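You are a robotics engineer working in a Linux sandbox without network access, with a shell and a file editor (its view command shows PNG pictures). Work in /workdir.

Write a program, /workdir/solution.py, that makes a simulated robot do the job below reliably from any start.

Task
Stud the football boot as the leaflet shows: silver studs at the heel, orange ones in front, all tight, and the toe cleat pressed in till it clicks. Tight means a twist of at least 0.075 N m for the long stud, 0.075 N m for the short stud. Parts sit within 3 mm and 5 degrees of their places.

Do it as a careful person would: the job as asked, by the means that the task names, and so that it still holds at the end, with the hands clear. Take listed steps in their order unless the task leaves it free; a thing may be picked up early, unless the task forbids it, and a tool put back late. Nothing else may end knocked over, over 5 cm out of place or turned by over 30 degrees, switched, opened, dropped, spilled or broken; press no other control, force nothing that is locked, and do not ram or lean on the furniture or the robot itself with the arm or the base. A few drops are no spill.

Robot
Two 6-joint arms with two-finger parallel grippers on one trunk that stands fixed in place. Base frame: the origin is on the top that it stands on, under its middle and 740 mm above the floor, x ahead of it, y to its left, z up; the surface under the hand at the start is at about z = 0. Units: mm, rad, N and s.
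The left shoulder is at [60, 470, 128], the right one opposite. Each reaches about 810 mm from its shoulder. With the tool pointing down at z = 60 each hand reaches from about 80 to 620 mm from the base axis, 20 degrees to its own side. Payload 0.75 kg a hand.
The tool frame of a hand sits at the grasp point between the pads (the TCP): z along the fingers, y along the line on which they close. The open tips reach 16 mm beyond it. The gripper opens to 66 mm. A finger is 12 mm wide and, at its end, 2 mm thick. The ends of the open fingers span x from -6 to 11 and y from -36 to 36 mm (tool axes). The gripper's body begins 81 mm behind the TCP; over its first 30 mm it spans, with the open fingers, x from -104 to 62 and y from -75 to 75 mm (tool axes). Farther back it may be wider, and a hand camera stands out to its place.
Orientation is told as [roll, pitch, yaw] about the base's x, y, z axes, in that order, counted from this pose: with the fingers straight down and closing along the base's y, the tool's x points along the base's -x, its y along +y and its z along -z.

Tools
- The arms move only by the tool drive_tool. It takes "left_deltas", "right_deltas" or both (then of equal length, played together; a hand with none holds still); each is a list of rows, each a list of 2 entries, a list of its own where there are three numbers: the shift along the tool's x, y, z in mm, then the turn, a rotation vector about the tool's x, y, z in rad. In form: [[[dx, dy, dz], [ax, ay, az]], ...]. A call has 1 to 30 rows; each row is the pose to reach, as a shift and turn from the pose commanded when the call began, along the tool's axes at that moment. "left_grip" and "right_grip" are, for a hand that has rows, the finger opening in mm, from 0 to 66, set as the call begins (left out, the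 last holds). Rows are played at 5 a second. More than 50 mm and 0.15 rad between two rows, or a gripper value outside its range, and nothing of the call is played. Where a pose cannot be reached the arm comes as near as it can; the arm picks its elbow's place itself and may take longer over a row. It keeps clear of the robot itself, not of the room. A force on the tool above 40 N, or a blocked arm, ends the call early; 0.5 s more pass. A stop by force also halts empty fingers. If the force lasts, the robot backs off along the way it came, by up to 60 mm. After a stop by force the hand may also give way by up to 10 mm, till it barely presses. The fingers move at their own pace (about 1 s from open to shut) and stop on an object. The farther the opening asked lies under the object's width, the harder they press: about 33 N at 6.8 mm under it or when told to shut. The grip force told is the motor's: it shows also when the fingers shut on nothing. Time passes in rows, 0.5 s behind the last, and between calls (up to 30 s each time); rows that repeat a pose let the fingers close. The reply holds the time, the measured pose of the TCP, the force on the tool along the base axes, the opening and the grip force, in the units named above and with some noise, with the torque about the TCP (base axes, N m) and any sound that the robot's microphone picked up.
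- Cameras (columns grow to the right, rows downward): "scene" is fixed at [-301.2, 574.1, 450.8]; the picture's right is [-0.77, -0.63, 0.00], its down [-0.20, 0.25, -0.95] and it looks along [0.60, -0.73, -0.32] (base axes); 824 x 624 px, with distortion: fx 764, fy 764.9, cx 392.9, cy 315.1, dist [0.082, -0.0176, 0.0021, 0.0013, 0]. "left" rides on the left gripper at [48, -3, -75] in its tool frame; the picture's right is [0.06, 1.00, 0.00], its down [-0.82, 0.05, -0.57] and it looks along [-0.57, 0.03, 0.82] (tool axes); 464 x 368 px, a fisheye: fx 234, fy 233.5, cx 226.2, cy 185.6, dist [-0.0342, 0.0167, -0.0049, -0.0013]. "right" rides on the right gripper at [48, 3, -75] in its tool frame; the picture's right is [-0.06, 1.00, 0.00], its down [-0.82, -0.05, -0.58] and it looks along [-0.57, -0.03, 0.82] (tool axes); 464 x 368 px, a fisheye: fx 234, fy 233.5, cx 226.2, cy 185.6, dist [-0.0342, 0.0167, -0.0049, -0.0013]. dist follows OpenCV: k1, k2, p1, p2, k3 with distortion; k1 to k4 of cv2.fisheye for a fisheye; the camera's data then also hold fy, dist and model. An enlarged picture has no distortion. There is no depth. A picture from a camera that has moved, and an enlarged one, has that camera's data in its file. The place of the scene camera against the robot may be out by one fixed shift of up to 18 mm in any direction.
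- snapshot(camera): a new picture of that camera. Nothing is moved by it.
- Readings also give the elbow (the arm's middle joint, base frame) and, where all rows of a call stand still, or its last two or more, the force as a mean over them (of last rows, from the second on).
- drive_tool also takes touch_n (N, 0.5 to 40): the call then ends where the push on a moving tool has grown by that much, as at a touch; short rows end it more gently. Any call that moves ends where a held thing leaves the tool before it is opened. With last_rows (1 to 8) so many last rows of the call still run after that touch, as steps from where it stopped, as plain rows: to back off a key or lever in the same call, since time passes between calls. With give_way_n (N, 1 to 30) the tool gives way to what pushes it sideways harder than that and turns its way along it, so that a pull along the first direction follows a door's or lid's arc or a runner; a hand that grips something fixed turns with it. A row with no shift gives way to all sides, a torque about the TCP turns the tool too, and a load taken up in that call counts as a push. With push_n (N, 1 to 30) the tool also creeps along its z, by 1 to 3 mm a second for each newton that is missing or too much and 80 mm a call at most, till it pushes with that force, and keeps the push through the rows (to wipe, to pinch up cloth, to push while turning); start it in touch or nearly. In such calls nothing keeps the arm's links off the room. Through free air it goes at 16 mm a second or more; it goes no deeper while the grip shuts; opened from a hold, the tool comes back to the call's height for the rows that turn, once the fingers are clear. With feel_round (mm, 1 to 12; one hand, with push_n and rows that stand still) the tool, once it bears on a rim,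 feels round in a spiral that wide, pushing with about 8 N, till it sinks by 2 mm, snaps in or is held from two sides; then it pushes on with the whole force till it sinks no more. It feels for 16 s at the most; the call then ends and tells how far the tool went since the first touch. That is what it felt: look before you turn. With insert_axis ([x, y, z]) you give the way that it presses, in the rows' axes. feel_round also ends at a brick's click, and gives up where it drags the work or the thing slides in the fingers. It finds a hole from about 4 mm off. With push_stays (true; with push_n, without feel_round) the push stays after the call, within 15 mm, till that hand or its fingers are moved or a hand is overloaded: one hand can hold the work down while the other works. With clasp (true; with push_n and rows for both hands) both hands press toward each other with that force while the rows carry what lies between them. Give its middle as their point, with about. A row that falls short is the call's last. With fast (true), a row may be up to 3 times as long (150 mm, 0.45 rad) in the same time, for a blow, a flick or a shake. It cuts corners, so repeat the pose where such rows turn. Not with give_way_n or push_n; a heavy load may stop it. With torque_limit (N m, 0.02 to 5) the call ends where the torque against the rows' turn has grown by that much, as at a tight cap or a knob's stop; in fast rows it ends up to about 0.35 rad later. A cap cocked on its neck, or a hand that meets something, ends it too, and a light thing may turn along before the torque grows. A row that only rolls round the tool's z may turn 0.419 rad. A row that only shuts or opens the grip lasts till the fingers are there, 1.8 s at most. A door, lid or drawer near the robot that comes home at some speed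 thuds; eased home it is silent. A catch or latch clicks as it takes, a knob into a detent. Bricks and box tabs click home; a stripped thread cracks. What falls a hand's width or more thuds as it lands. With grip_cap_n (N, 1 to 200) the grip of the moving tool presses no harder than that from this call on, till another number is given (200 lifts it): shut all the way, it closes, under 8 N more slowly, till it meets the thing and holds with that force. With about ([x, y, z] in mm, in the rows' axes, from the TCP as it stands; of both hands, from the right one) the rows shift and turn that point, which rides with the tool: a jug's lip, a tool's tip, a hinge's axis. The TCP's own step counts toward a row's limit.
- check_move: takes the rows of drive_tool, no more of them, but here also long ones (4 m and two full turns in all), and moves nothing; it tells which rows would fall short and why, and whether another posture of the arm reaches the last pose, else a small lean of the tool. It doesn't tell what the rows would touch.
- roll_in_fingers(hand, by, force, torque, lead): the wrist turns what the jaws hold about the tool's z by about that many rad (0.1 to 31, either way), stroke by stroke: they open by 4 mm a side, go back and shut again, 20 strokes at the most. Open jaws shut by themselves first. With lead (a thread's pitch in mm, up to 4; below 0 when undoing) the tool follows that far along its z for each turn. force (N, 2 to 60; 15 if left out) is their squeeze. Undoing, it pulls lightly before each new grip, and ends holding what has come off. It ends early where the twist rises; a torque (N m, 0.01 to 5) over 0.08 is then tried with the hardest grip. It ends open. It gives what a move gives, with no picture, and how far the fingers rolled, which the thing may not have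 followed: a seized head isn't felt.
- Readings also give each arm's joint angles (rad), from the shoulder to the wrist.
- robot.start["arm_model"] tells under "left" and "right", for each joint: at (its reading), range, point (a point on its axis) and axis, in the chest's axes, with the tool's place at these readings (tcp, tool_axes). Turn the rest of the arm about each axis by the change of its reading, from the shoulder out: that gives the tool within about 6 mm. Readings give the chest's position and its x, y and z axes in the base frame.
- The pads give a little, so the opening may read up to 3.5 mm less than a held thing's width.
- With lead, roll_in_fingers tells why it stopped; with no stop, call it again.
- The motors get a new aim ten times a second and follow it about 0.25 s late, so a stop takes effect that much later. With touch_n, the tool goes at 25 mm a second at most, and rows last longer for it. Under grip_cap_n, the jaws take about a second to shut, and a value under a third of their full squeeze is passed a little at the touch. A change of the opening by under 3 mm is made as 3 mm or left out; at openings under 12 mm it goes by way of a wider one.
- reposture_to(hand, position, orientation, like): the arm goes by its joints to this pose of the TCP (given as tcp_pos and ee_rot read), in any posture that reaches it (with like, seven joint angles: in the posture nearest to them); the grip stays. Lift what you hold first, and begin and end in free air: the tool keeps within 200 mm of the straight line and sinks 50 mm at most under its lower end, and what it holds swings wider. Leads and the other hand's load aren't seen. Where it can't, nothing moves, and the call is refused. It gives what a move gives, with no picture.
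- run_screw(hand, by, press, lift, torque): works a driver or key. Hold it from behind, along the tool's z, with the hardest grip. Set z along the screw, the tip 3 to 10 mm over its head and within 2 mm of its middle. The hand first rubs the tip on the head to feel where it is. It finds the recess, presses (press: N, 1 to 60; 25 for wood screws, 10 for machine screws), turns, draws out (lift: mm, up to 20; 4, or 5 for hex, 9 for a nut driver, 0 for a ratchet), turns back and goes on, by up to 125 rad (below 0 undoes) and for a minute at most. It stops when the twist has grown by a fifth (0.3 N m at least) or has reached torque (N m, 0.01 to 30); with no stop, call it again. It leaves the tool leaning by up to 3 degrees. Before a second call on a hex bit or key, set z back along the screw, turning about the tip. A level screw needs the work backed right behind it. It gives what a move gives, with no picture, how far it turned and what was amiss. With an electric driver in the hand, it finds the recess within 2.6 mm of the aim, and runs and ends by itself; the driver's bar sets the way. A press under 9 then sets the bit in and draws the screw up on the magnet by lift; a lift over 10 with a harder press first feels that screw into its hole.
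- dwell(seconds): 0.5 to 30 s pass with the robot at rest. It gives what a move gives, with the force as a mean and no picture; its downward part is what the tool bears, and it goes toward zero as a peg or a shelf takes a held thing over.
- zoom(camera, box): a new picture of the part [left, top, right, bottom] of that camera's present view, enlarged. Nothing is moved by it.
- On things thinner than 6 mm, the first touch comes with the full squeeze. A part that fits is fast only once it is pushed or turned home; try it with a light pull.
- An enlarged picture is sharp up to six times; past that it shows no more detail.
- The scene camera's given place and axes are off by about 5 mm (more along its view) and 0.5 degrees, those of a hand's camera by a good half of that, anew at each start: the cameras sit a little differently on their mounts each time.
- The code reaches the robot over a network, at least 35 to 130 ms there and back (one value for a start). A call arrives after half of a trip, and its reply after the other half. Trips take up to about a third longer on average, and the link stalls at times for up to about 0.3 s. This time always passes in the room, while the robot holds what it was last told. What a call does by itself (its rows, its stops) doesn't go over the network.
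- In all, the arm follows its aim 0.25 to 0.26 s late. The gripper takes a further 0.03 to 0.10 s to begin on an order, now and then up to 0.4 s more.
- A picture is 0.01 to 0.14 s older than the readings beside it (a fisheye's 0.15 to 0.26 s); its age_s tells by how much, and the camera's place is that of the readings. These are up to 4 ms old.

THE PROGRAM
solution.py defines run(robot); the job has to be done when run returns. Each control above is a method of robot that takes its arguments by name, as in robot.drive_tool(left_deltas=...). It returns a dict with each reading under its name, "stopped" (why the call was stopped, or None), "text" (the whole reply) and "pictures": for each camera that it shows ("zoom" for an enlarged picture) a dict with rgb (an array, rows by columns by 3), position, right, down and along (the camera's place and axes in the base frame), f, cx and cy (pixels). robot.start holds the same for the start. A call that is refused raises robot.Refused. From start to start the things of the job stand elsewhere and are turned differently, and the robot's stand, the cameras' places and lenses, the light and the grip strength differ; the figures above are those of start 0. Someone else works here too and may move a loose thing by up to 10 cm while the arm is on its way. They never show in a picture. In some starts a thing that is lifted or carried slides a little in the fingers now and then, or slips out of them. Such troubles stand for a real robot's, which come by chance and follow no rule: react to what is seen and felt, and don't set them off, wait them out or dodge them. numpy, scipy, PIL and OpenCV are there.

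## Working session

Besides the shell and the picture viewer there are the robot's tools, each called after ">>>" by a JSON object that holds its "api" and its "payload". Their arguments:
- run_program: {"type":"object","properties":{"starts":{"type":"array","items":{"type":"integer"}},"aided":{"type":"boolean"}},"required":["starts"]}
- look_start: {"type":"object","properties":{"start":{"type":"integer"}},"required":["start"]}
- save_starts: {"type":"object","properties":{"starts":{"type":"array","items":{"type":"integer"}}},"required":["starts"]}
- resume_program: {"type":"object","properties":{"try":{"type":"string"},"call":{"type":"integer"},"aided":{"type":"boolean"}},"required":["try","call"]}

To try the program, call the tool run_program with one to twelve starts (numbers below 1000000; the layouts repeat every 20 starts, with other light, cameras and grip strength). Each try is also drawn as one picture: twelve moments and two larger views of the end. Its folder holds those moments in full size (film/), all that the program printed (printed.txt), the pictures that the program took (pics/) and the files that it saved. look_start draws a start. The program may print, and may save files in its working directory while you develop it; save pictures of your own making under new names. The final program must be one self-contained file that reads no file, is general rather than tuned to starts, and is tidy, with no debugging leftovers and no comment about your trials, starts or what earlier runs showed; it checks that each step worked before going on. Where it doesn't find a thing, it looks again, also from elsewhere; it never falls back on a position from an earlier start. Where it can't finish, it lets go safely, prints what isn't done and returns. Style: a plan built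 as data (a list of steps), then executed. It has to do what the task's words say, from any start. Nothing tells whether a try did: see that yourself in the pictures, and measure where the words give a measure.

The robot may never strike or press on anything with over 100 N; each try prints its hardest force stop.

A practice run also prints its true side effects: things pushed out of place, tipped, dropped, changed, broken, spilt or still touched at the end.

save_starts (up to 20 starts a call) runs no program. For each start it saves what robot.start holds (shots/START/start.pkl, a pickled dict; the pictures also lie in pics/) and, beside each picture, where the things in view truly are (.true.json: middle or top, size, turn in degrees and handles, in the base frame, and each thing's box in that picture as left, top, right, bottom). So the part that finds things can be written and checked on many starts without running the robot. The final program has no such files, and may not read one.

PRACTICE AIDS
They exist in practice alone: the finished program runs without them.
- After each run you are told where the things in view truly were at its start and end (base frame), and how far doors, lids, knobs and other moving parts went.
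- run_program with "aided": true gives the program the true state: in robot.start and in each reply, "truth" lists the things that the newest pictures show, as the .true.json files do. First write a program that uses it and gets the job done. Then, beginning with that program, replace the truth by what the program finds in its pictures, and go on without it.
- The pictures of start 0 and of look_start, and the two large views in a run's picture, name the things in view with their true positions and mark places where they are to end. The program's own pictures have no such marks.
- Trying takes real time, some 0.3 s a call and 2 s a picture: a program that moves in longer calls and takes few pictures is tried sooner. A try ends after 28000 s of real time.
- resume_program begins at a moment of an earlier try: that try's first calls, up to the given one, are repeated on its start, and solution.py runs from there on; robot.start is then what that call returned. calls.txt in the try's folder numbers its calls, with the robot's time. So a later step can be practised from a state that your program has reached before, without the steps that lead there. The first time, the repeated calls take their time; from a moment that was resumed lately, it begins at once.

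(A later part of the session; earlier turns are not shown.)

>>> {"api": "run_program", "payload": {"starts": [120340,231102,342985,453267,564728,675591,786434,897156,908877,319658,470013,581149]}}

```text
start 120340: the program ran to its end; ended at 1293 s after 781 calls; force stops 0; side effects: none; picture: runs/039_start120340/film.png
truly, at the start (base frame, mm): mounted football boot middle [220.0, 5.0, 85.0], turned -65.0 degrees; long stud middle [255.0, 240.0, 25.0], turned -90.0 degrees; long stud middle [195.0, 240.0, 25.0], turned -90.0 degrees; short stud middle [270.0, -180.0, 23.0], turned -90.0 degrees; short stud middle [215.0, -180.0, 23.0], turned -90.0 degrees; short stud middle [270.0, -235.0, 23.0], turned -90.0 degrees; short stud middle [215.0, -235.0, 23.0], turned -90.0 degrees; toe cleat middle [160.0, -208.0, 24.0], turned -90.0 degrees; stud kit board middle [225.0, 25.0, 10.0], turned -90.0 degrees; stud leaflet middle [520.0, 25.0, 133.0], turned -90.0 degrees
truly, at the end (base frame, mm): mounted football boot middle [220.0, 6.0, 85.0], turned -65.0 degrees; long stud middle [199.0, 102.0, 168.0], turned 85.0 degrees; long stud middle [161.0, 85.0, 168.0], turned -171.0 degrees; short stud middle [219.0, -73.0, 166.0], turned 23.0 degrees; short stud middle [201.0, -27.0, 166.0], turned 10.0 degrees; short stud middle [275.0, -47.0, 166.0], turned -35.0 degrees; short stud middle [257.0, -1.0, 166.0], turned -50.0 degrees; toe cleat middle [261.0, -98.0, 164.0], turned -65.0 degrees

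start 231102: the program ran to its end; ended at 1284 s after 758 calls; force stops 0; side effects: none; picture: runs/039_start231102/film.png
truly, at the start (base frame, mm): mounted football boot middle [259.0, 72.0, 85.0], turned -95.0 degrees; long stud middle [240.0, 241.0, 25.0], turned -89.0 degrees; short stud middle [323.0, -177.0, 23.0], turned -89.0 degrees; short stud middle [268.0, -178.0, 23.0], turned -89.0 degrees; short stud middle [324.0, -232.0, 23.0], turned -89.0 degrees; short stud middle [269.0, -233.0, 23.0], turned -89.0 degrees; toe cleat middle [214.0, -207.0, 24.0], turned -89.0 degrees; stud kit board middle [274.0, 27.0, 10.0], turned -89.0 degrees; stud leaflet middle [570.0, 25.0, 133.0], turned -90.0 degrees
truly, at the end (base frame, mm): mounted football boot middle [259.0, 72.0, 85.0], turned -96.0 degrees; long stud middle [247.0, 170.0, 168.0], turned 68.0 degrees; long stud middle [289.0, 166.0, 168.0], turned 99.0 degrees; short stud middle [218.0, 4.0, 166.0], turned 145.0 degrees; short stud middle [279.0, -2.0, 166.0], turned -6.0 degrees; short stud middle [226.0, 53.0, 166.0], turned -156.0 degrees; short stud middle [287.0, 47.0, 166.0], turned -96.0 degrees; toe cleat middle [241.0, -38.0, 164.0], turned -96.0 degrees

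start 342985: the program ran to its end; ended at 1389 s after 766 calls; force stops 0; side effects: none; picture: runs/039_start342985/film.png
truly, at the start (base frame, mm): mounted football boot middle [194.0, 45.0, 85.0], turned 85.0 degrees; long stud middle [244.0, 227.0, 25.0], turned -88.0 degrees; long stud middle [184.0, 225.0, 25.0], turned -88.0 degrees; short stud middle [272.0, -192.0, 23.0], turned -88.0 degrees; short stud middle [217.0, -194.0, 23.0], turned -88.0 degrees; short stud middle [274.0, -247.0, 23.0], turned -88.0 degrees; short stud middle [219.0, -249.0, 23.0], turned -88.0 degrees; toe cleat middle [163.0, -223.0, 24.0], turned -88.0 degrees; stud kit board middle [221.0, 11.0, 10.0], turned -88.0 degrees; stud leaflet middle [520.0, 26.0, 133.0], turned -92.0 degrees
truly, at the end (base frame, mm): mounted football boot middle [194.0, 46.0, 85.0], turned 85.0 degrees; long stud middle [165.0, -48.0, 168.0], turned -96.0 degrees; long stud middle [207.0, -52.0, 168.0], turned -65.0 degrees; short stud middle [165.0, 70.0, 166.0], turned -35.0 degrees; short stud middle [227.0, 65.0, 166.0], turned 101.0 degrees; short stud middle [173.0, 119.0, 166.0], turned -80.0 degrees; short stud middle [234.0, 114.0, 166.0], turned 145.0 degrees; toe cleat middle [210.0, 156.0, 164.0], turned -95.0 degrees

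start 453267: the program ran to its end; ended at 1367 s after 769 calls; force stops 0; side effects: none; picture: runs/039_start453267/film.png
truly, at the start (base frame, mm): mounted football boot middle [307.0, -52.0, 85.0], turned 18.0 degrees; long stud middle [355.0, 240.0, 25.0], turned -90.0 degrees; long stud middle [295.0, 240.0, 25.0], turned -90.0 degrees; short stud middle [370.0, -180.0, 23.0], turned -90.0 degrees; short stud middle [315.0, -180.0, 23.0], turned -90.0 degrees; short stud middle [370.0, -235.0, 23.0], turned -90.0 degrees; short stud middle [315.0, -235.0, 23.0], turned -90.0 degrees; toe cleat middle [260.0, -207.0, 24.0], turned -90.0 degrees; stud kit board middle [325.0, 25.0, 10.0], turned -90.0 degrees; stud leaflet middle [619.0, 40.0, 133.0], turned -90.0 degrees
truly, at the end (base frame, mm): mounted football boot middle [309.0, -53.0, 85.0], turned 17.0 degrees; long stud middle [211.0, -61.0, 168.0], turned 136.0 degrees; long stud middle [223.0, -101.0, 168.0], turned 2.0 degrees; short stud middle [339.0, -77.0, 166.0], turned 136.0 degrees; short stud middle [387.0, -65.0, 166.0], turned 107.0 degrees; short stud middle [321.0, -17.0, 166.0], turned 32.0 degrees; short stud middle [369.0, -6.0, 166.0], turned -118.0 degrees; toe cleat middle [417.0, -27.0, 164.0], turned -163.0 degrees

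start 564728: the program ran to its end; ended at 646 s after 360 calls; force stops 0; side effects: none; picture: runs/039_start564728/film.png
truly, at the start (base frame, mm): mounted football boot middle [302.0, 1.0, 85.0], turned -13.0 degrees; long stud middle [355.0, 190.0, 25.0], turned -90.0 degrees; long stud middle [295.0, 190.0, 25.0], turned -90.0 degrees; short stud middle [370.0, -230.0, 23.0], turned -90.0 degrees; short stud middle [315.0, -230.0, 23.0], turned -90.0 degrees; short stud middle [370.0, -285.0, 23.0], turned -90.0 degrees; short stud middle [315.0, -285.0, 23.0], turned -90.0 degrees; toe cleat middle [260.0, -257.0, 24.0], turned -90.0 degrees; stud kit board middle [325.0, -25.0, 10.0], turned -90.0 degrees; stud leaflet middle [620.0, -25.0, 133.0], turned -90.0 degrees
truly, at the end (base frame, mm): mounted football boot middle [301.0, -1.0, 85.0], turned -13.0 degrees; long stud middle [211.0, 40.0, 168.0], turned -13.0 degrees; long stud middle [201.0, -1.0, 167.0], turned -103.0 degrees; short stud middle [370.0, -230.0, 23.0], turned -90.0 degrees; short stud middle [315.0, -230.0, 23.0], turned -90.0 degrees; short stud middle [370.0, -285.0, 23.0], turned -90.0 degrees; short stud middle [306.0, -435.0, 11.0], turned 1.0 degrees; toe cleat middle [260.0, -257.0, 24.0], turned -90.0 degrees
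insert orange stud: the orange stud is not seen well between the fingers
insert orange stud: the orange stud is not seen well between the fingers
insert orange stud: the orange stud is not seen well between the fingers
insert orange stud: the orange stud is not seen well between the fingers
insert orange stud: the orange stud is not seen well between the fingers
insert orange stud: the orange stud is not seen well between the fingers
insert orange stud: the orange stud is not seen well between the fingers
insert orange stud: the orange stud is not seen well between the fingers
insert orange stud: the orange stud is not seen well between the fingers
insert orange stud: the orange stud is not seen well between the fingers
Not done: one silver stud is fastened but not checked.
Not done: one silver stud is fastened but not checked.
Not done: one orange stud is not put in.
Not done: one orange stud is not put in.
Not done: one orange stud is not put in.
Not done: one orange stud is not put in.
Not done: one toe cleat is not put in.

start 675591: the program ran to its end; ended at 1309 s after 749 calls; force stops 0; side effects: none; picture: runs/039_start675591/film.png
truly, at the start (base frame, mm): mounted football boot middle [224.0, -97.0, 83.0], turned -179.0 degrees; long stud middle [301.0, 191.0, 25.0], turned -89.0 degrees; long stud middle [241.0, 191.0, 25.0], turned -89.0 degrees; short stud middle [321.0, -228.0, 23.0], turned -89.0 degrees; short stud middle [266.0, -229.0, 23.0], turned -89.0 degrees; short stud middle [322.0, -283.0, 23.0], turned -89.0 degrees; short stud middle [267.0, -284.0, 23.0], turned -89.0 degrees; toe cleat middle [212.0, -257.0, 24.0], turned -89.0 degrees; stud kit board middle [274.0, -24.0, 10.0], turned -89.0 degrees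; stud leaflet middle [573.0, -44.0, 133.0], turned -89.0 degrees
truly, at the end (base frame, mm): mounted football boot middle [222.0, -94.0, 83.0], turned -180.0 degrees; long stud middle [318.0, -72.0, 168.0], turned -180.0 degrees; long stud middle [318.0, -114.0, 168.0], turned 165.0 degrees; short stud middle [150.0, -122.0, 164.0], turned 45.0 degrees; short stud middle [200.0, -125.0, 164.0], turned 30.0 degrees; short stud middle [150.0, -60.0, 164.0], turned 134.0 degrees; short stud middle [199.0, -63.0, 164.0], turned 149.0 degrees; toe cleat middle [110.0, -88.0, 162.0], turned 1.0 degrees

start 786434: the program ran to its end; ended at 1251 s after 747 calls; force stops 0; side effects: none; picture: runs/039_start786434/film.png
truly, at the start (base frame, mm): mounted football boot middle [258.0, 37.0, 85.0], turned -5.0 degrees; long stud middle [305.0, 190.0, 25.0], turned -90.0 degrees; long stud middle [245.0, 190.0, 25.0], turned -90.0 degrees; short stud middle [320.0, -230.0, 23.0], turned -90.0 degrees; short stud middle [265.0, -230.0, 23.0], turned -90.0 degrees; short stud middle [320.0, -285.0, 23.0], turned -90.0 degrees; short stud middle [265.0, -285.0, 23.0], turned -90.0 degrees; toe cleat middle [210.0, -257.0, 24.0], turned -90.0 degrees; stud kit board middle [275.0, -25.0, 10.0], turned -90.0 degrees; stud leaflet middle [570.0, -25.0, 133.0], turned -90.0 degrees
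truly, at the end (base frame, mm): mounted football boot middle [258.0, 34.0, 84.0], turned -5.0 degrees; long stud middle [163.0, 63.0, 166.0], turned -5.0 degrees; long stud middle [159.0, 21.0, 166.0], turned -94.0 degrees; short stud middle [276.0, 2.0, 165.0], turned -155.0 degrees; short stud middle [326.0, -6.0, 166.0], turned 99.0 degrees; short stud middle [282.0, 63.0, 165.0], turned -95.0 degrees; short stud middle [331.0, 56.0, 166.0], turned -126.0 degrees; toe cleat middle [368.0, 19.0, 164.0], turned 176.0 degrees

start 897156: the program ran to its end; ended at 1370 s after 766 calls; force stops 0; side effects: none; picture: runs/039_start897156/film.png
truly, at the start (base frame, mm): mounted football boot middle [219.0, 7.0, 85.0], turned 46.0 degrees; long stud middle [255.0, 190.0, 25.0], turned -90.0 degrees; long stud middle [195.0, 190.0, 25.0], turned -90.0 degrees; short stud middle [270.0, -230.0, 23.0], turned -90.0 degrees; short stud middle [215.0, -230.0, 23.0], turned -90.0 degrees; short stud middle [270.0, -285.0, 23.0], turned -90.0 degrees; short stud middle [215.0, -285.0, 23.0], turned -90.0 degrees; toe cleat middle [160.0, -257.0, 24.0], turned -90.0 degrees; stud kit board middle [225.0, -25.0, 10.0], turned -90.0 degrees; stud leaflet middle [520.0, -25.0, 133.0], turned -90.0 degrees
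truly, at the end (base frame, mm): mounted football boot middle [219.0, 8.0, 85.0], turned 47.0 degrees; long stud middle [138.0, -48.0, 168.0], turned -28.0 degrees; long stud middle [168.0, -76.0, 168.0], turned 151.0 degrees; short stud middle [256.0, 3.0, 166.0], turned -120.0 degrees; short stud middle [211.0, 45.0, 166.0], turned 166.0 degrees; short stud middle [292.0, 37.0, 166.0], turned -103.0 degrees; short stud middle [247.0, 79.0, 166.0], turned 47.0 degrees; toe cleat middle [299.0, 85.0, 164.0], turned -133.0 degrees

start 908877: the program ran to its end; ended at 1354 s after 778 calls; force stops 0; side effects: none; picture: runs/039_start908877/film.png
truly, at the start (base frame, mm): mounted football boot middle [249.0, -11.0, 83.0], turned -171.0 degrees; long stud middle [305.0, 190.0, 25.0], turned -90.0 degrees; long stud middle [245.0, 190.0, 25.0], turned -90.0 degrees; short stud middle [320.0, -230.0, 23.0], turned -90.0 degrees; short stud middle [265.0, -230.0, 23.0], turned -90.0 degrees; short stud middle [320.0, -285.0, 23.0], turned -90.0 degrees; short stud middle [265.0, -285.0, 23.0], turned -90.0 degrees; toe cleat middle [210.0, -257.0, 24.0], turned -90.0 degrees; stud kit board middle [275.0, -25.0, 10.0], turned -90.0 degrees; stud leaflet middle [570.0, 49.0, 133.0], turned -88.0 degrees
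truly, at the end (base frame, mm): mounted football boot middle [248.0, -11.0, 83.0], turned -171.0 degrees; long stud middle [339.0, 25.0, 168.0], turned 174.0 degrees; long stud middle [346.0, -17.0, 168.0], turned 38.0 degrees; short stud middle [181.0, -50.0, 164.0], turned 113.0 degrees; short stud middle [231.0, -45.0, 165.0], turned -36.0 degrees; short stud middle [172.0, 11.0, 164.0], turned 144.0 degrees; short stud middle [221.0, 16.0, 165.0], turned 158.0 degrees; toe cleat middle [137.0, -23.0, 162.0], turned 10.0 degrees

start 319658: the program ran to its end; ended at 1322 s after 777 calls; force stops 0; side effects: none; picture: runs/039_start319658/film.png
truly, at the start (base frame, mm): mounted football boot middle [233.0, -57.0, 83.0], turned 162.0 degrees; long stud middle [305.0, 190.0, 25.0], turned -90.0 degrees; long stud middle [245.0, 190.0, 25.0], turned -90.0 degrees; short stud middle [320.0, -230.0, 23.0], turned -90.0 degrees; short stud middle [265.0, -230.0, 23.0], turned -90.0 degrees; short stud middle [320.0, -285.0, 23.0], turned -90.0 degrees; short stud middle [265.0, -285.0, 23.0], turned -90.0 degrees; toe cleat middle [210.0, -257.0, 24.0], turned -90.0 degrees; stud kit board middle [275.0, -25.0, 10.0], turned -90.0 degrees; stud leaflet middle [570.0, -19.0, 133.0], turned -92.0 degrees
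truly, at the end (base frame, mm): mounted football boot middle [231.0, -57.0, 83.0], turned 162.0 degrees; long stud middle [329.0, -66.0, 168.0], turned -153.0 degrees; long stud middle [316.0, -106.0, 168.0], turned 25.0 degrees; short stud middle [200.0, -80.0, 164.0], turned 117.0 degrees; short stud middle [154.0, -62.0, 164.0], turned -78.0 degrees; short stud middle [219.0, -20.0, 165.0], turned 86.0 degrees; short stud middle [173.0, -3.0, 164.0], turned 178.0 degrees; toe cleat middle [126.0, -17.0, 162.0], turned -17.0 degrees
insert silver stud: the silver stud has not gone into its place

start 470013: the program ran to its end; ended at 1474 s after 887 calls; force stops 0; side effects: none; picture: runs/039_start470013/film.png
truly, at the start (base frame, mm): mounted football boot middle [277.0, 84.0, 85.0], turned 9.0 degrees; long stud middle [305.0, 190.0, 25.0], turned -90.0 degrees; long stud middle [245.0, 190.0, 25.0], turned -90.0 degrees; short stud middle [320.0, -230.0, 23.0], turned -90.0 degrees; short stud middle [265.0, -230.0, 23.0], turned -90.0 degrees; short stud middle [320.0, -285.0, 23.0], turned -90.0 degrees; short stud middle [265.0, -285.0, 23.0], turned -90.0 degrees; toe cleat middle [210.0, -257.0, 24.0], turned -90.0 degrees; stud kit board middle [275.0, -25.0, 10.0], turned -90.0 degrees; stud leaflet middle [570.0, -26.0, 133.0], turned -88.0 degrees
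truly, at the end (base frame, mm): mounted football boot middle [278.0, 82.0, 85.0], turned 8.0 degrees; long stud middle [180.0, 89.0, 168.0], turned -157.0 degrees; long stud middle [186.0, 47.0, 168.0], turned -157.0 degrees; short stud middle [305.0, 54.0, 166.0], turned -37.0 degrees; short stud middle [354.0, 58.0, 166.0], turned -143.0 degrees; short stud middle [296.0, 115.0, 166.0], turned -53.0 degrees; short stud middle [345.0, 119.0, 166.0], turned 23.0 degrees; toe cleat middle [390.0, 91.0, 164.0], turned 8.0 degrees
insert orange stud: the orange stud has not gone into its place

start 581149: the program ran to its end; ended at 1290 s after 762 calls; force stops 0; side effects: none; picture: runs/039_start581149/film.png
truly, at the start (base frame, mm): mounted football boot middle [258.0, -26.0, 85.0], turned -7.0 degrees; long stud middle [305.0, 290.0, 25.0], turned -90.0 degrees; long stud middle [245.0, 290.0, 25.0], turned -90.0 degrees; short stud middle [320.0, -130.0, 23.0], turned -90.0 degrees; short stud middle [265.0, -130.0, 23.0], turned -90.0 degrees; short stud middle [320.0, -185.0, 23.0], turned -90.0 degrees; short stud middle [265.0, -185.0, 23.0], turned -90.0 degrees; toe cleat middle [210.0, -157.0, 24.0], turned -90.0 degrees; stud kit board middle [275.0, 75.0, 10.0], turned -90.0 degrees; stud leaflet middle [570.0, 75.0, 133.0], turned -90.0 degrees
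truly, at the end (base frame, mm): mounted football boot middle [257.0, -29.0, 85.0], turned -8.0 degrees; long stud middle [163.0, 3.0, 168.0], turned -9.0 degrees; long stud middle [158.0, -39.0, 167.0], turned -53.0 degrees; short stud middle [273.0, -65.0, 165.0], turned -174.0 degrees; short stud middle [322.0, -75.0, 166.0], turned 127.0 degrees; short stud middle [282.0, -3.0, 167.0], turned -158.0 degrees; short stud middle [331.0, -13.0, 167.0], turned 96.0 degrees; toe cleat middle [365.0, -52.0, 165.0], turned -8.0 degrees
```

```bash
cd /workdir && ls runs/039_start564728/pics | grep png | tail -50 | tr '\n' ' '; sed -n '285,360p' runs/039_start564728/calls.txt | tr '\n' ';' | cut -c1-2500; echo; cat dev/mont.py; cat dev/mk.sh; cat dev/fp.py
```

```text
210_left.png 211_zoom.png 224_zoom.png 232_zoom.png 239_zoom.png 247_zoom.png 255_zoom.png 264_zoom.png 273_zoom.png 281_zoom.png 287_zoom.png 294_right.png 296_right.png 298_right.png 299_zoom.png 303_zoom.png 307_zoom.png 309_right.png 311_zoom.png 312_right.png 319_right.png 321_right.png 322_zoom.png 324_right.png 325_zoom.png 329_right.png 331_zoom.png 335_right.png 337_zoom.png 341_right.png 343_zoom.png 347_right.png 349_zoom.png 352_right.png 354_zoom.png 359_right.png 361_zoom.png 364_right.png 366_zoom.png 367_right.png 375_right.png 382_right.png 384_right.png 385_zoom.png 389_right.png 392_zoom.png 395_right.png 397_zoom.png 400_right.png 402_zoom.png 285 487.7 s drive_tool;286 487.8 s snapshot;287 489.6 s drive_tool;288 489.7 s zoom;289 492.7 s drive_tool;290 499.4 s drive_tool;291 503.8 s drive_tool;292 503.9 s snapshot;293 506.1 s drive_tool;294 506.2 s zoom;295 509.2 s drive_tool;296 511.8 s drive_tool;297 511.9 s snapshot;298 513.7 s drive_tool;299 513.8 s zoom;300 516.8 s drive_tool;301 523.5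 s drive_tool;302 527.0 s drive_tool;303 527.1 s snapshot;304 529.3 s drive_tool;305 529.4 s zoom;306 532.3 s drive_tool;307 535.0 s drive_tool;308 535.1 s snapshot;309 537.3 s drive_tool;310 537.4 s zoom;311 540.4 s drive_tool;312 547.0 s drive_tool;313 552.5 s drive_tool;314 552.5 s snapshot;315 554.7 s drive_tool;316 554.8 s zoom;317 557.7 s drive_tool;318 560.4 s drive_tool;319 560.5 s snapshot;320 562.3 s drive_tool;321 562.4 s zoom;322 562.5 s snapshot;323 564.6 s drive_tool;324 566.8 s drive_tool;325 568.8 s drive_tool;326 570.4 s drive_tool;327 572.0 s drive_tool;328 573.9 s drive_tool;329 574.0 s snapshot;330 575.7 s drive_tool;331 577.7 s drive_tool;332 579.3 s drive_tool;333 580.9 s drive_tool;334 582.5 s drive_tool;335 584.0 s drive_tool;336 584.1 s snapshot;337 586.7 s drive_tool;338 586.8 s snapshot;339 587.0 s zoom;340 589.8 s drive_tool;341 596.5 s drive_tool;342 599.9 s drive_tool;343 600.0 s snapshot;344 601.8 s drive_tool;345 601.8 s zoom;346 604.7 s drive_tool;347 607.3 s drive_tool;348 607.4 s snapshot;349 609.5 s drive_tool;350 609.6 s zoom;351 612.6 s drive_tool;352 617.8 s drive_tool;353 617.9 s snapshot;354 621.4 s drive_tool;355 621.4 s zoom;356 625.0 s drive_tool;357 629.8 s drive_tool;358 641.1 s drive_tool;359 642.3 s drive_tool;360 645.5 s drive_tool;

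import sys,glob
from PIL import Image, ImageDraw
def mont(fs,cols,w,out='/workdir/pics/m.png'):
    ims=[Image.open(f).convert('RGB') for f in fs]
    ims=[i.resize((w,int(i.height*w/i.width)),Image.LANCZOS) for i in ims]
    h=max(i.height for i in ims)
    W=Image.new('RGB',(w*cols,h*((len(ims)+cols-1)//cols)))
    for k,(i,f) in enumerate(zip(ims,fs)):
        ImageDraw.Draw(i).text((3,3),f.split('/')[-1],fill=(255,255,0)); W.paste(i,((k%cols)*w,(k//cols)*h))
    W.save(out)
if __name__=='__main__':
    run=sys.argv[1]; cols=int(sys.argv[2]); w=int(sys.argv[3])
    fs=[]
    for a in sys.argv[4:]:
        fs+=sorted(glob.glob(f'/workdir/runs/{run}/pics/{int(a):03d}_*.png')) if a.isdigit() else sorted(glob.glob(f'/workdir/runs/{run}/pics/{a}.png'))
    mont(fs,cols,w)
#!/bin/bash
cd /workdir && cat src/*.py dev/h2.py $@ > solution.py && python -c "import solution"
import sys,glob,cv2,numpy as np
run=sys.argv[1]; lo,hi=int(sys.argv[2]),int(sys.argv[3]); cols=int(sys.argv[4]) if len(sys.argv)>4 else 5
calls=[l.split() for l in open(f'/workdir/runs/{run}/calls.txt')]
idx=[int(c[0]) for c in calls if c[3] in('snapshot','zoom')]
fs=sorted(glob.glob(f'/workdir/runs/{run}/pics/*.png'),key=lambda f:int(f.split('/')[-1].split('_')[0])); fs=fs[len(fs)-len(idx):]
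ims=[]
for i,f in zip(idx,fs):
    if lo<=i<=hi:
        im=cv2.imread(f); im=cv2.resize(im,(int(im.shape[1]*368/im.shape[0]),368)); c=np.zeros((368,464,3),np.uint8); c[:,:im.shape[1]]=im[:,:464]
        cv2.putText(c,f'{i} {f.split("/")[-1][:-4]}',(4,16),0,0.55,(0,255,255),1); ims.append(c)
while len(ims)%cols: ims.append(ims[0]*0)
cv2.imwrite('/workdir/pics/m.png',np.vstack([np.hstack(ims[k:k+cols]) for k in range(0,len(ims),cols)]))
```

View /workdir/runs/039_start564728/film.png

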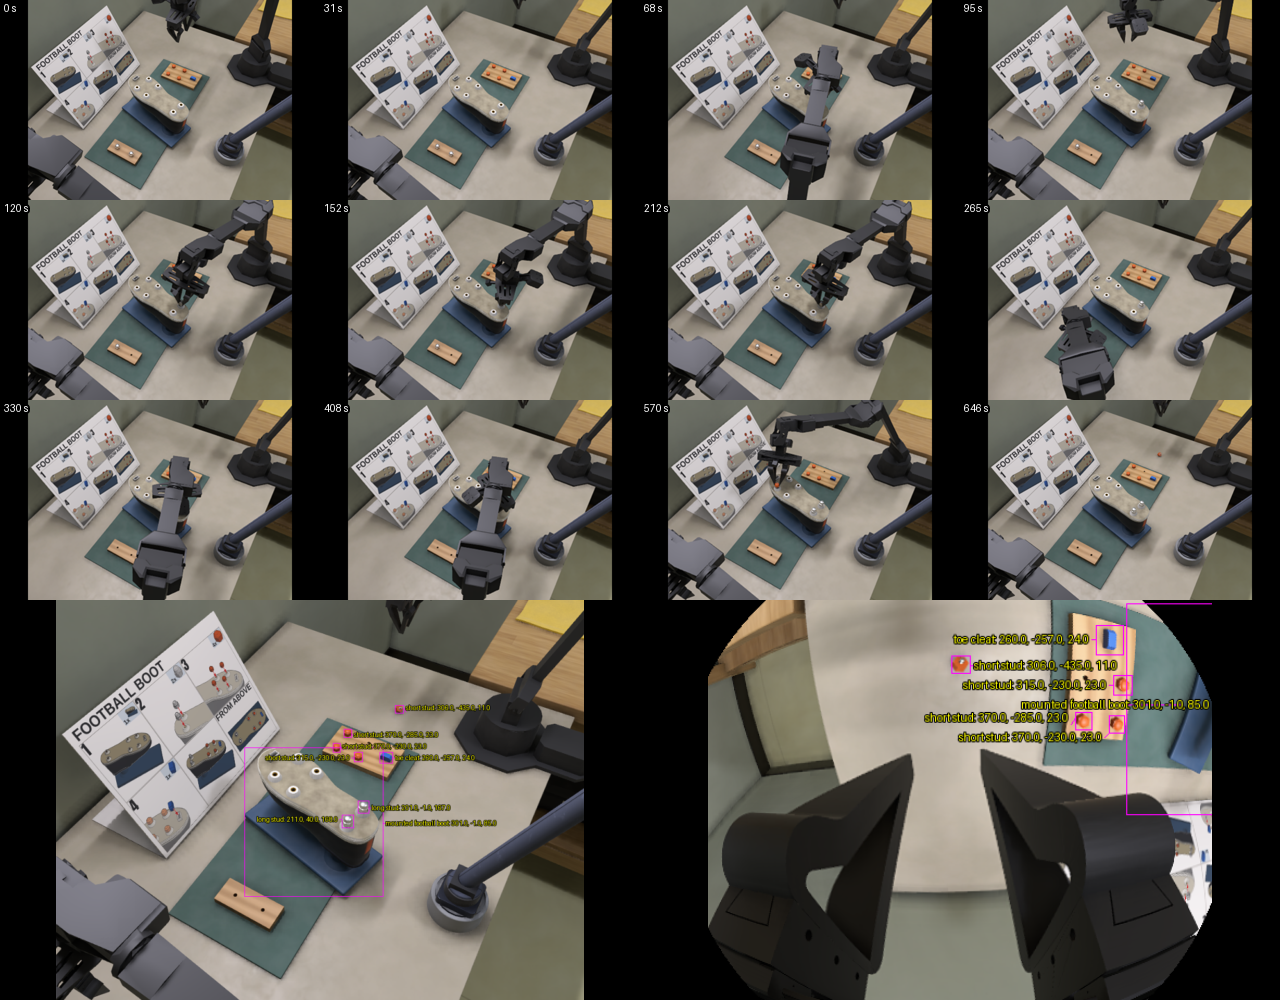

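```bash
cd /workdir && python dev/mont.py 039_start564728 5 320 299 303 307 311 322 325 331 337 343 349 354 361 366 385 402; cat dev/h2.py; cat dev/rp.py
```

```text
# ================= dev harness
import pickle, traceback, time as _time
np.set_printoptions(precision=2, suppress=True, linewidth=220)
class Rec:
    def __init__(s, robot):
        s.robot = robot; s.start = robot.start; s.Refused = robot.Refused; s.log = [("start", {}, robot.start)]; s.extra = []
    def __getattr__(s, name):
        f = getattr(s.robot, name)
        def g(**kw):
            try: r = f(**kw)
            except s.Refused as e:
                s.log.append((name, kw, {"refused": str(e)})); P("REFUSED", name, e); raise
            s.log.append((name, kw, r))
            w = words(r)
            if name == "drive_tool" and (r.get("stopped") or w): P("   drive:", w.replace("; the commanded pose is now the measured one", "")[:200])
            return r
        return g
    def save(s):
        def slim(r):
            r = dict(r)
            if "pictures" in r: r["pictures"] = {k: {**v, "rgb": cv2.imencode(".png", np.asarray(v["rgb"]))[1] if False else None} for k, v in r["pictures"].items()}
            return r
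        pickle.dump(([s.log[0]] + [(n, k, slim(r)) for n, k, r in s.log[1:]], s.extra), open("log.pkl", "wb"))
def words(r):
    keep = [l for l in r.get("text", "").split("\n") if l.strip() and not l.startswith(("left_", "right_", "chest", "time_s", "left joints", "right joints", "truth", "stops so far"))]
    return " | ".join(keep)
REC = None; LOG = []
def P(*a):
    t = next((r["time_s"] for _, _, r in REC.log[::-1] if "time_s" in r), 0) if REC else 0
    line = "%4d %6.1f " % (len(REC.log) - 1 if REC else 0, t) + " ".join(("%.2f" % x) if isinstance(x, float) else str(x) for x in a)
    LOG.append(line)
def truth(name):
    for _, _, r in REC.log[::-1]:
        if r.get("truth"): return [t for t in r["truth"] if name in t["name"]]
    return []
def wrapm(cls, name, after=None, before=None):
    f = getattr(cls, name)
    def g(s, *a, **k):
        if before: before(s, *a, **k)
        r = f(s, *a, **k)
        if after: after(s, r, *a, **k)
        return r
    setattr(cls, name, g)
_fit = Picture.match
def _match(s, model, T, spread, bloom=0.7):
    r = _fit(s, model, T, spread, bloom); s.last = (T, r); return r
Picture.match = _match
def _xyz(T): return np.r_[T[:3, 3], np.degrees(heading(T)), np.degrees(np.arccos(min(1, abs(T[2, 2]))))]
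wrapm(World, "track", lambda s, r, hand, thing, pic, *a, **k: P("   track", hand.side[0], thing.name, r, "share", float(pic.last[1].share()), "n", len(pic.last[1].met), "step", pic.last[1].step[:3], "pose", _xyz(thing.pose)))
wrapm(World, "find", lambda s, r, hand, thing, pic, *a, **k: P("   find", hand.side[0], thing.name, r, "pose", _xyz(thing.pose)))
def _meas(s, r, hand, part, pic, *a, **k):
    tr = [t for t in truth("") if ("stud" in t["name"] or "cleat" in t["name"]) and t["size"][0] < 50 and np.linalg.norm(np.array(t["centre"]) - part.pose[:3, 3]) < 25]
    P("   measure", part.name, "share", float(r[1]), "step", pic.last[1].step * [1, 1, 1, 57.3, 57.3, 57.3], "local", _xyz(r[0]), "in tool", (inverse(hand.pose) @ part.holder.pose @ r[0])[:3, 3], [(t["centre"], t["yaw"], t["tilt"]) for t in tr])
wrapm(World, "measure", _meas)
def _st(h): return ("q7", float(h.q[5]), "F", h.reply[h.side + "_wrist_force"], "T", h.reply[h.side + "_wrist_torque"], "gap", h.gap, h.reply[h.side + "_gripper_force"])
wrapm(Hand, "settle", lambda s, r, goal, *a, **k: P("   settle", s.side[0], s.miss(goal)))
wrapm(Hand, "grip", lambda s, r, *a, **k: P("   grip", a, *_st(s)))
wrapm(Hand, "roll", lambda s, r, *a, **k: P("   roll", np.array(a), *_st(s), "tip", apply(s.pose, TIP)))
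wrapm(Hand, "calibrate", lambda s, r: P("   calibrate", s.side, r, s.mount[:3, 3]))
wrapm(Job, "route", lambda s, r, part, *a, **k: P("   route", part.name, r and (r[0].side, _xyz(r[1]), r[2])))
for _n in ("insert", "screw", "take", "lodge", "press", "inspect", "locate", "align", "recover", "seek"):
    if hasattr(Job, _n): wrapm(Job, _n, before=lambda s, *a, _n=_n, **k: P(_n.upper(), *[getattr(x, "name", getattr(x, "side", "")) for x in a]))
wrapm(Job, "off_seat", lambda s, r, *a: P("   off_seat", np.array(r)))
wrapm(Hand, "trim", lambda s, r, goal, **k: P("   trim", s.side[0], s.miss(goal), "sag", s.sag * 1e3, "fr", s.friction))
wrapm(Hand, "renew_aim", lambda s, r: P("   renew", s.side[0], step_of(inverse(s.aim) @ s.arm.forward(s.q)) * [1,1,1,1e3,1e3,1e3]) if REC.log[-1][0] == "reposture_to" else None)
_si = Setback.__init__
def _sinit(s, *a): _si(s, *a); P("!! SETBACK", *a)
Setback.__init__ = _sinit
_main = globals().get("run")
def run(robot):
    global REC
    REC = Rec(robot); t0 = _time.time()
    try: globals().get("main", _main)(REC)
    except Exception: P(traceback.format_exc()); print(traceback.format_exc()[-600:])
    P("END real", _time.time() - t0)
    open("log.txt", "w").write("\n".join(LOG) + "\n")
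    print(LOG[-1])
    REC.save()
import pickle, sys, glob, numpy as np, cv2
sys.path.insert(0,'/workdir/dev')
from replay import overlay, sheet
class Done(BaseException): pass
class Fake:
    class Refused(Exception): pass
    def __init__(s, run):
        s.run=run; s.log,_=pickle.load(open(f'/workdir/runs/{run}/log.pkl','rb')); s.start=s.log[0][2]; s.i=0
        fs=sorted((f for f in glob.glob(f'/workdir/runs/{run}/pics/*.png')),key=lambda f:int(f.split('/')[-1].split('_')[0]))
        idx=[i for i,(n,k,r) in enumerate(s.log) if i and r.get('pictures')]
        s.files=dict(zip(idx,fs[len(fs)-len(idx):]))
    def reply(s,i):
        r=dict(s.log[i][2])
        if 'refused' in r: raise s.Refused(r['refused'])
        if r.get('pictures') and i:
            r['pictures']={k:{**v,'rgb':cv2.imread(s.files[i])[...,::-1]} for k,v in r['pictures'].items()}
        return r
    def __getattr__(s, name):
        def g(**kw):
            s.i+=1
            if s.i>=len(s.log): raise Done('end')
            n,k,r=s.log[s.i]
            if n!=name: raise Done(f'diverged at {s.i}: {n} vs {name}')
            return s.reply(s.i)
        return g
def load(path):
    ns={}; exec(compile(open(path).read(),path,'exec'),ns); return ns
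def replay(run, path=None, show=(), hook=None, scale=1.0, cols=4):
    """replays a run with its own (or another) program; draws the fits of the calls in show"""
    ns=load(path or f'/workdir/runs/{run}/solution.py'); F=Fake(run); ims={}
    P=ns['Picture']; i0=P.__init__; m0=P.match; f0=P.fit
    def init(self,d):
        i0(self,d); self.i=F.i
        if F.i in show: ims[F.i]=overlay(ns,self,None,None,scale,str(F.i))
    def fit(self,model,T,*a,**k):
        r=f0(self,model,T,*a,**k)
        if self.i in show: ims[self.i]=overlay(ns,self,T,r,scale,'%d %.2f'%(self.i,r.share()))
        return r
    def match(self,model,T,*a,**k):
        r=m0(self,model,T,*a,**k)
        if self.i in show: ims[self.i]=overlay(ns,self,T,r,scale,'%d %.2f'%(self.i,r.share()))
        return r
    P.__init__=init; P.match=match; P.fit=fit
    ns['REC']=ns['Rec'](F)
    if hook: hook(ns,F)
    if show:
        g0=ns['Rec'].__getattr__
        def ga(s,name):
            if F.i>=max(show): raise Done('shown')
            return g0(s,name)
        ns['Rec'].__getattr__=ga
    try: ns.get('main',ns['_main'])(ns['REC'])
    except Done as e: print(e)
    finally:
        if ims: sheet([ims[k] for k in sorted(ims)],cols)
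    return ns
if __name__=='__main__':
    run=sys.argv[1]; show=[int(x) for x in sys.argv[2].split(',')]
    ns=replay(run, sys.argv[3] if len(sys.argv)>3 and sys.argv[3]!='-' else None, show, scale=float(sys.argv[4]) if len(sys.argv)>4 else 1.0)
```

View /workdir/pics/m.png

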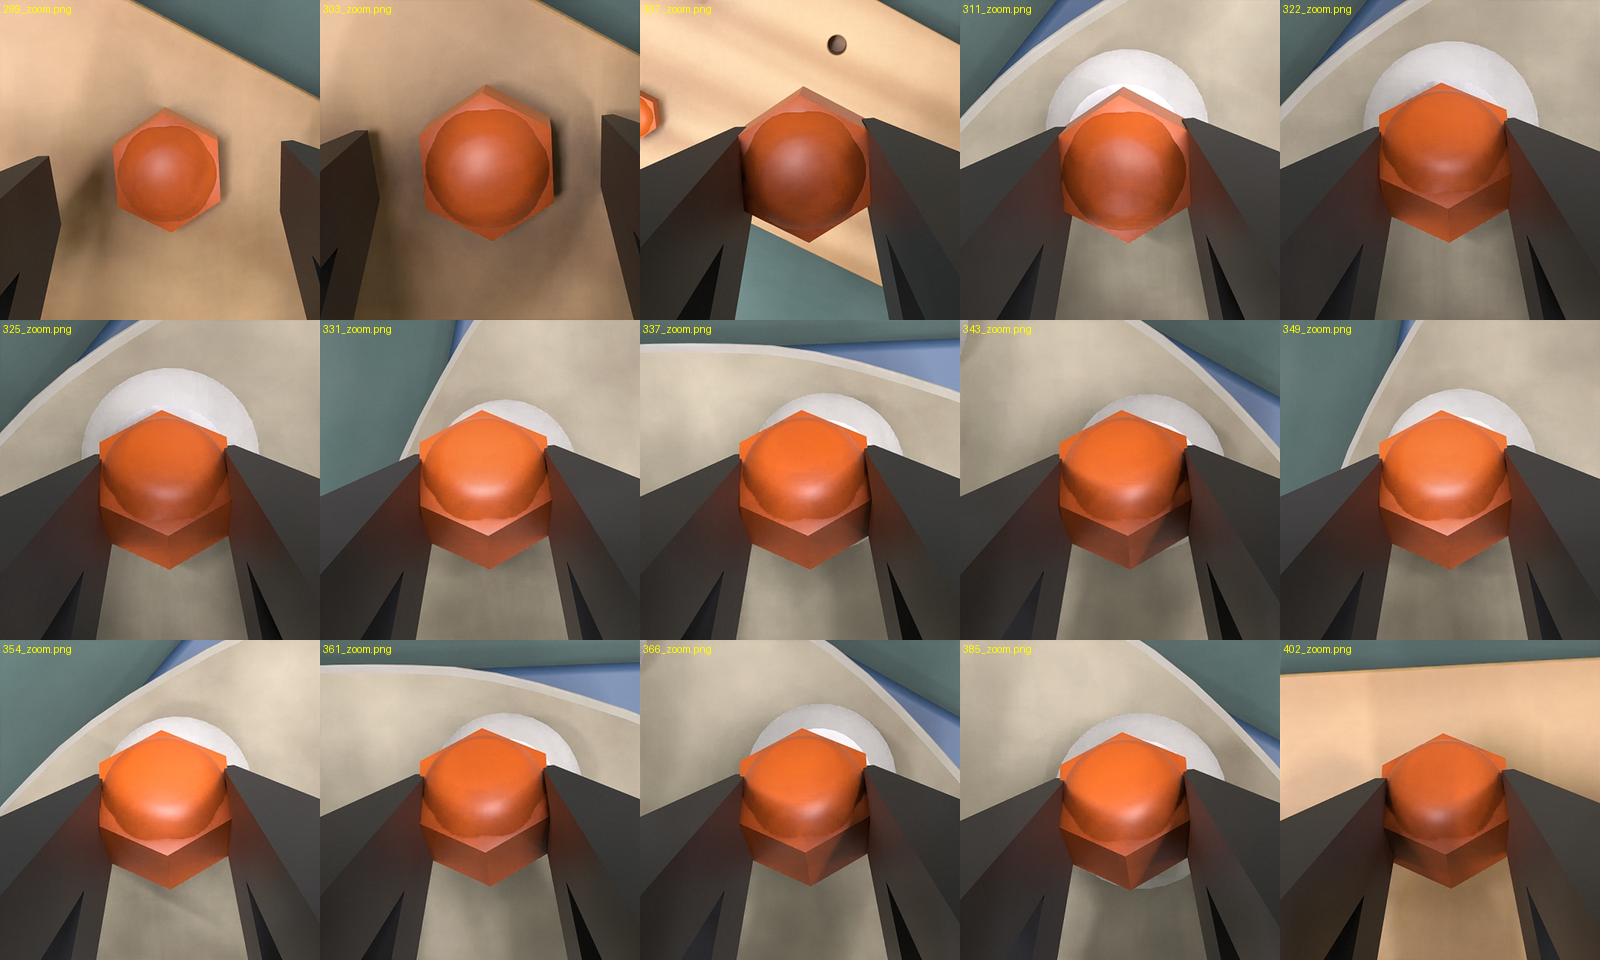

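```bash
cd /workdir && sed -n '258,290p' runs/039_start564728/calls.txt | tr '\n' ';'; python dev/mont.py 039_start564728 2 800 309 312 319 321; dev/mk.sh
```

```text
258 448.0 s zoom;259 450.1 s drive_tool;260 452.1 s drive_tool;261 453.7 s drive_tool;262 453.8 s zoom;263 455.6 s drive_tool;264 458.8 s drive_tool;265 458.9 s zoom;266 463.2 s drive_tool;267 463.3 s snapshot;268 465.0 s drive_tool;269 465.1 s zoom;270 465.2 s snapshot;271 467.6 s drive_tool;272 469.1 s drive_tool;273 470.7 s drive_tool;274 472.7 s drive_tool;275 474.3 s drive_tool;276 476.3 s drive_tool;277 476.4 s snapshot;278 478.5 s drive_tool;279 478.5 s snapshot;280 478.7 s zoom;281 481.1 s drive_tool;282 481.2 s snapshot;283 481.9 s zoom;284 484.9 s drive_tool;285 487.7 s drive_tool;286 487.8 s snapshot;287 489.6 s drive_tool;288 489.7 s zoom;289 492.7 s drive_tool;290 499.4 s drive_tool;
```

View /workdir/pics/m.png

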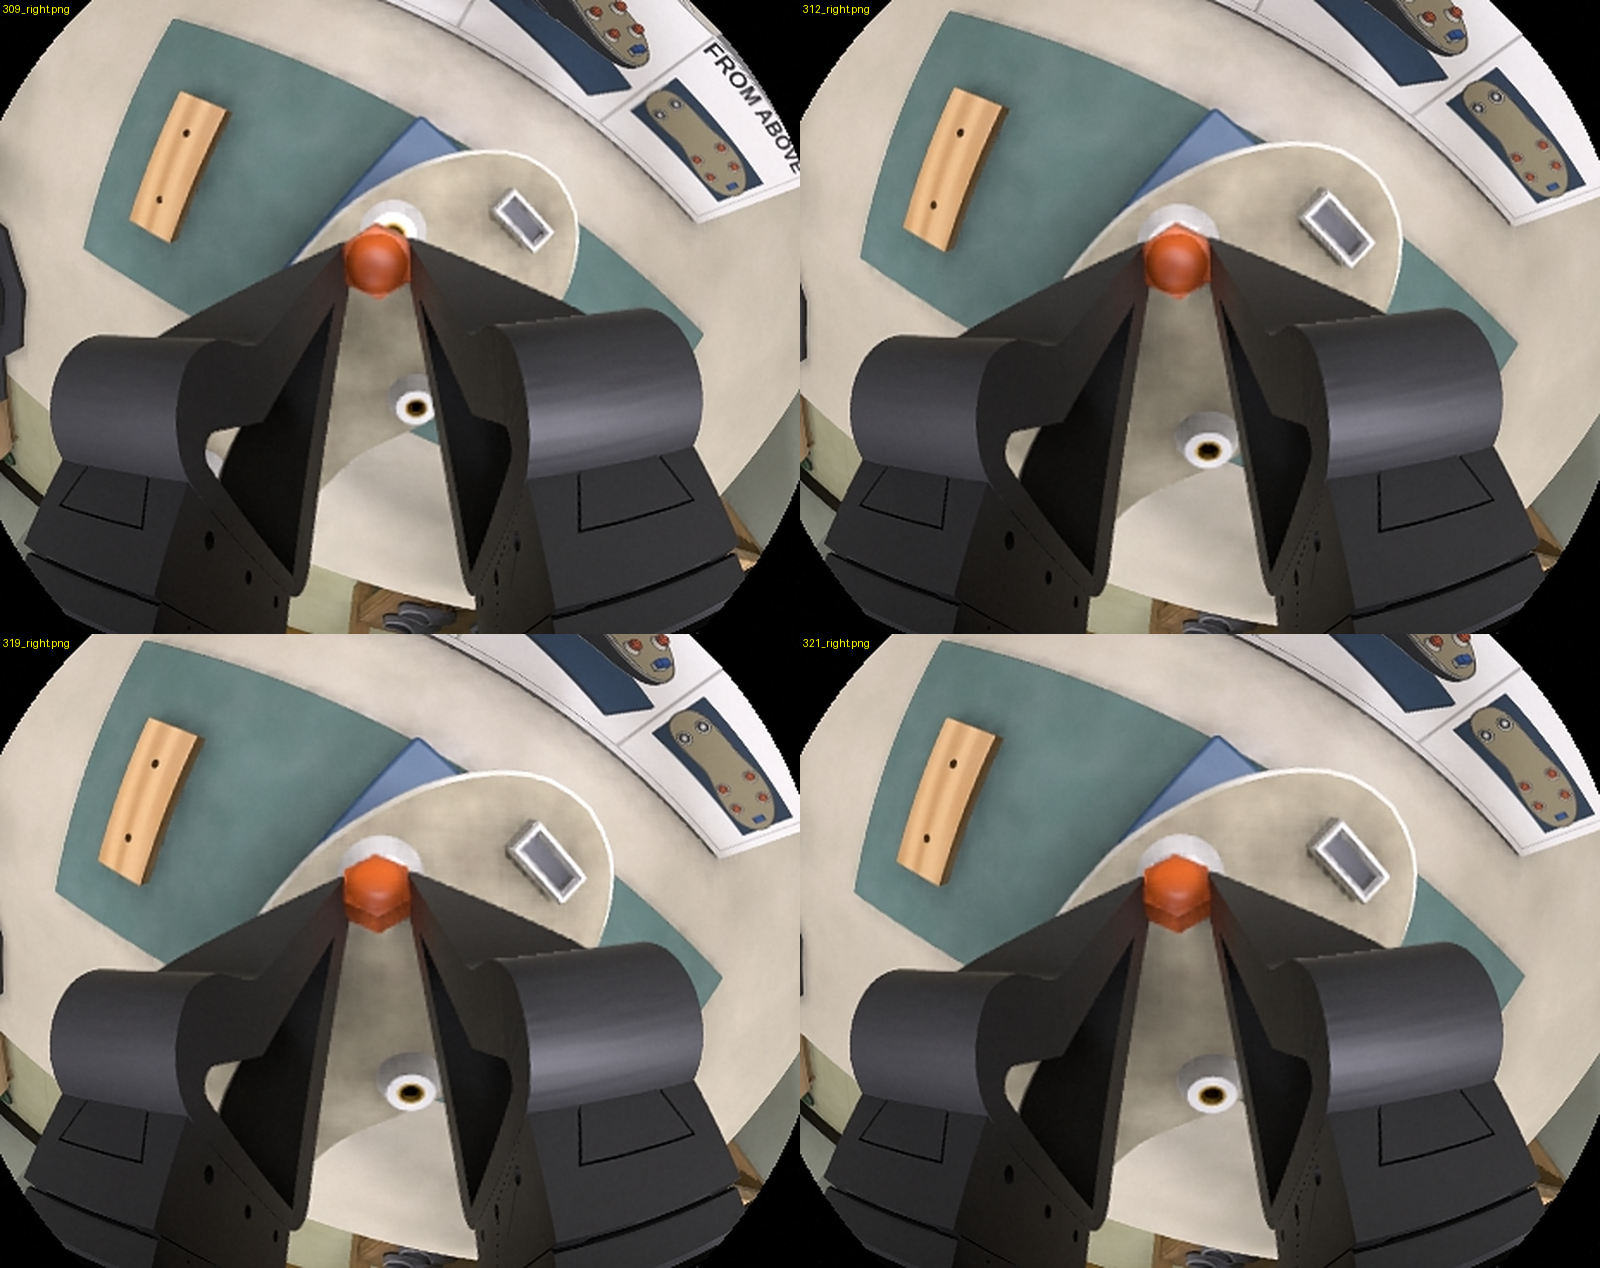

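>>> {"api": "run_program", "payload": {"starts": [564728]}}

```text
start 564728: the program ran to its end; ended at 1427 s after 822 calls; force stops 0; side effects: none; picture: runs/040_start564728/film.png
truly, at the start (base frame, mm): mounted football boot middle [302.0, 1.0, 85.0], turned -13.0 degrees; long stud middle [355.0, 190.0, 25.0], turned -90.0 degrees; long stud middle [295.0, 190.0, 25.0], turned -90.0 degrees; short stud middle [370.0, -230.0, 23.0], turned -90.0 degrees; short stud middle [315.0, -230.0, 23.0], turned -90.0 degrees; short stud middle [370.0, -285.0, 23.0], turned -90.0 degrees; short stud middle [315.0, -285.0, 23.0], turned -90.0 degrees; toe cleat middle [260.0, -257.0, 24.0], turned -90.0 degrees; stud kit board middle [325.0, -25.0, 10.0], turned -90.0 degrees; stud leaflet middle [620.0, -25.0, 133.0], turned -90.0 degrees
truly, at the end (base frame, mm): mounted football boot middle [301.0, -2.0, 85.0], turned -14.0 degrees; long stud middle [211.0, 40.0, 168.0], turned 1.0 degrees; long stud middle [201.0, -1.0, 167.0], turned -120.0 degrees; short stud middle [314.0, -39.0, 165.0], turned 166.0 degrees; short stud middle [361.0, -54.0, 166.0], turned 16.0 degrees; short stud middle [328.0, 21.0, 167.0], turned -115.0 degrees; short stud middle [376.0, 7.0, 167.0], turned 1.0 degrees; toe cleat middle [406.0, -36.0, 165.0], turned 167.0 degrees
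 822 1427.1 END real 1967.73
```

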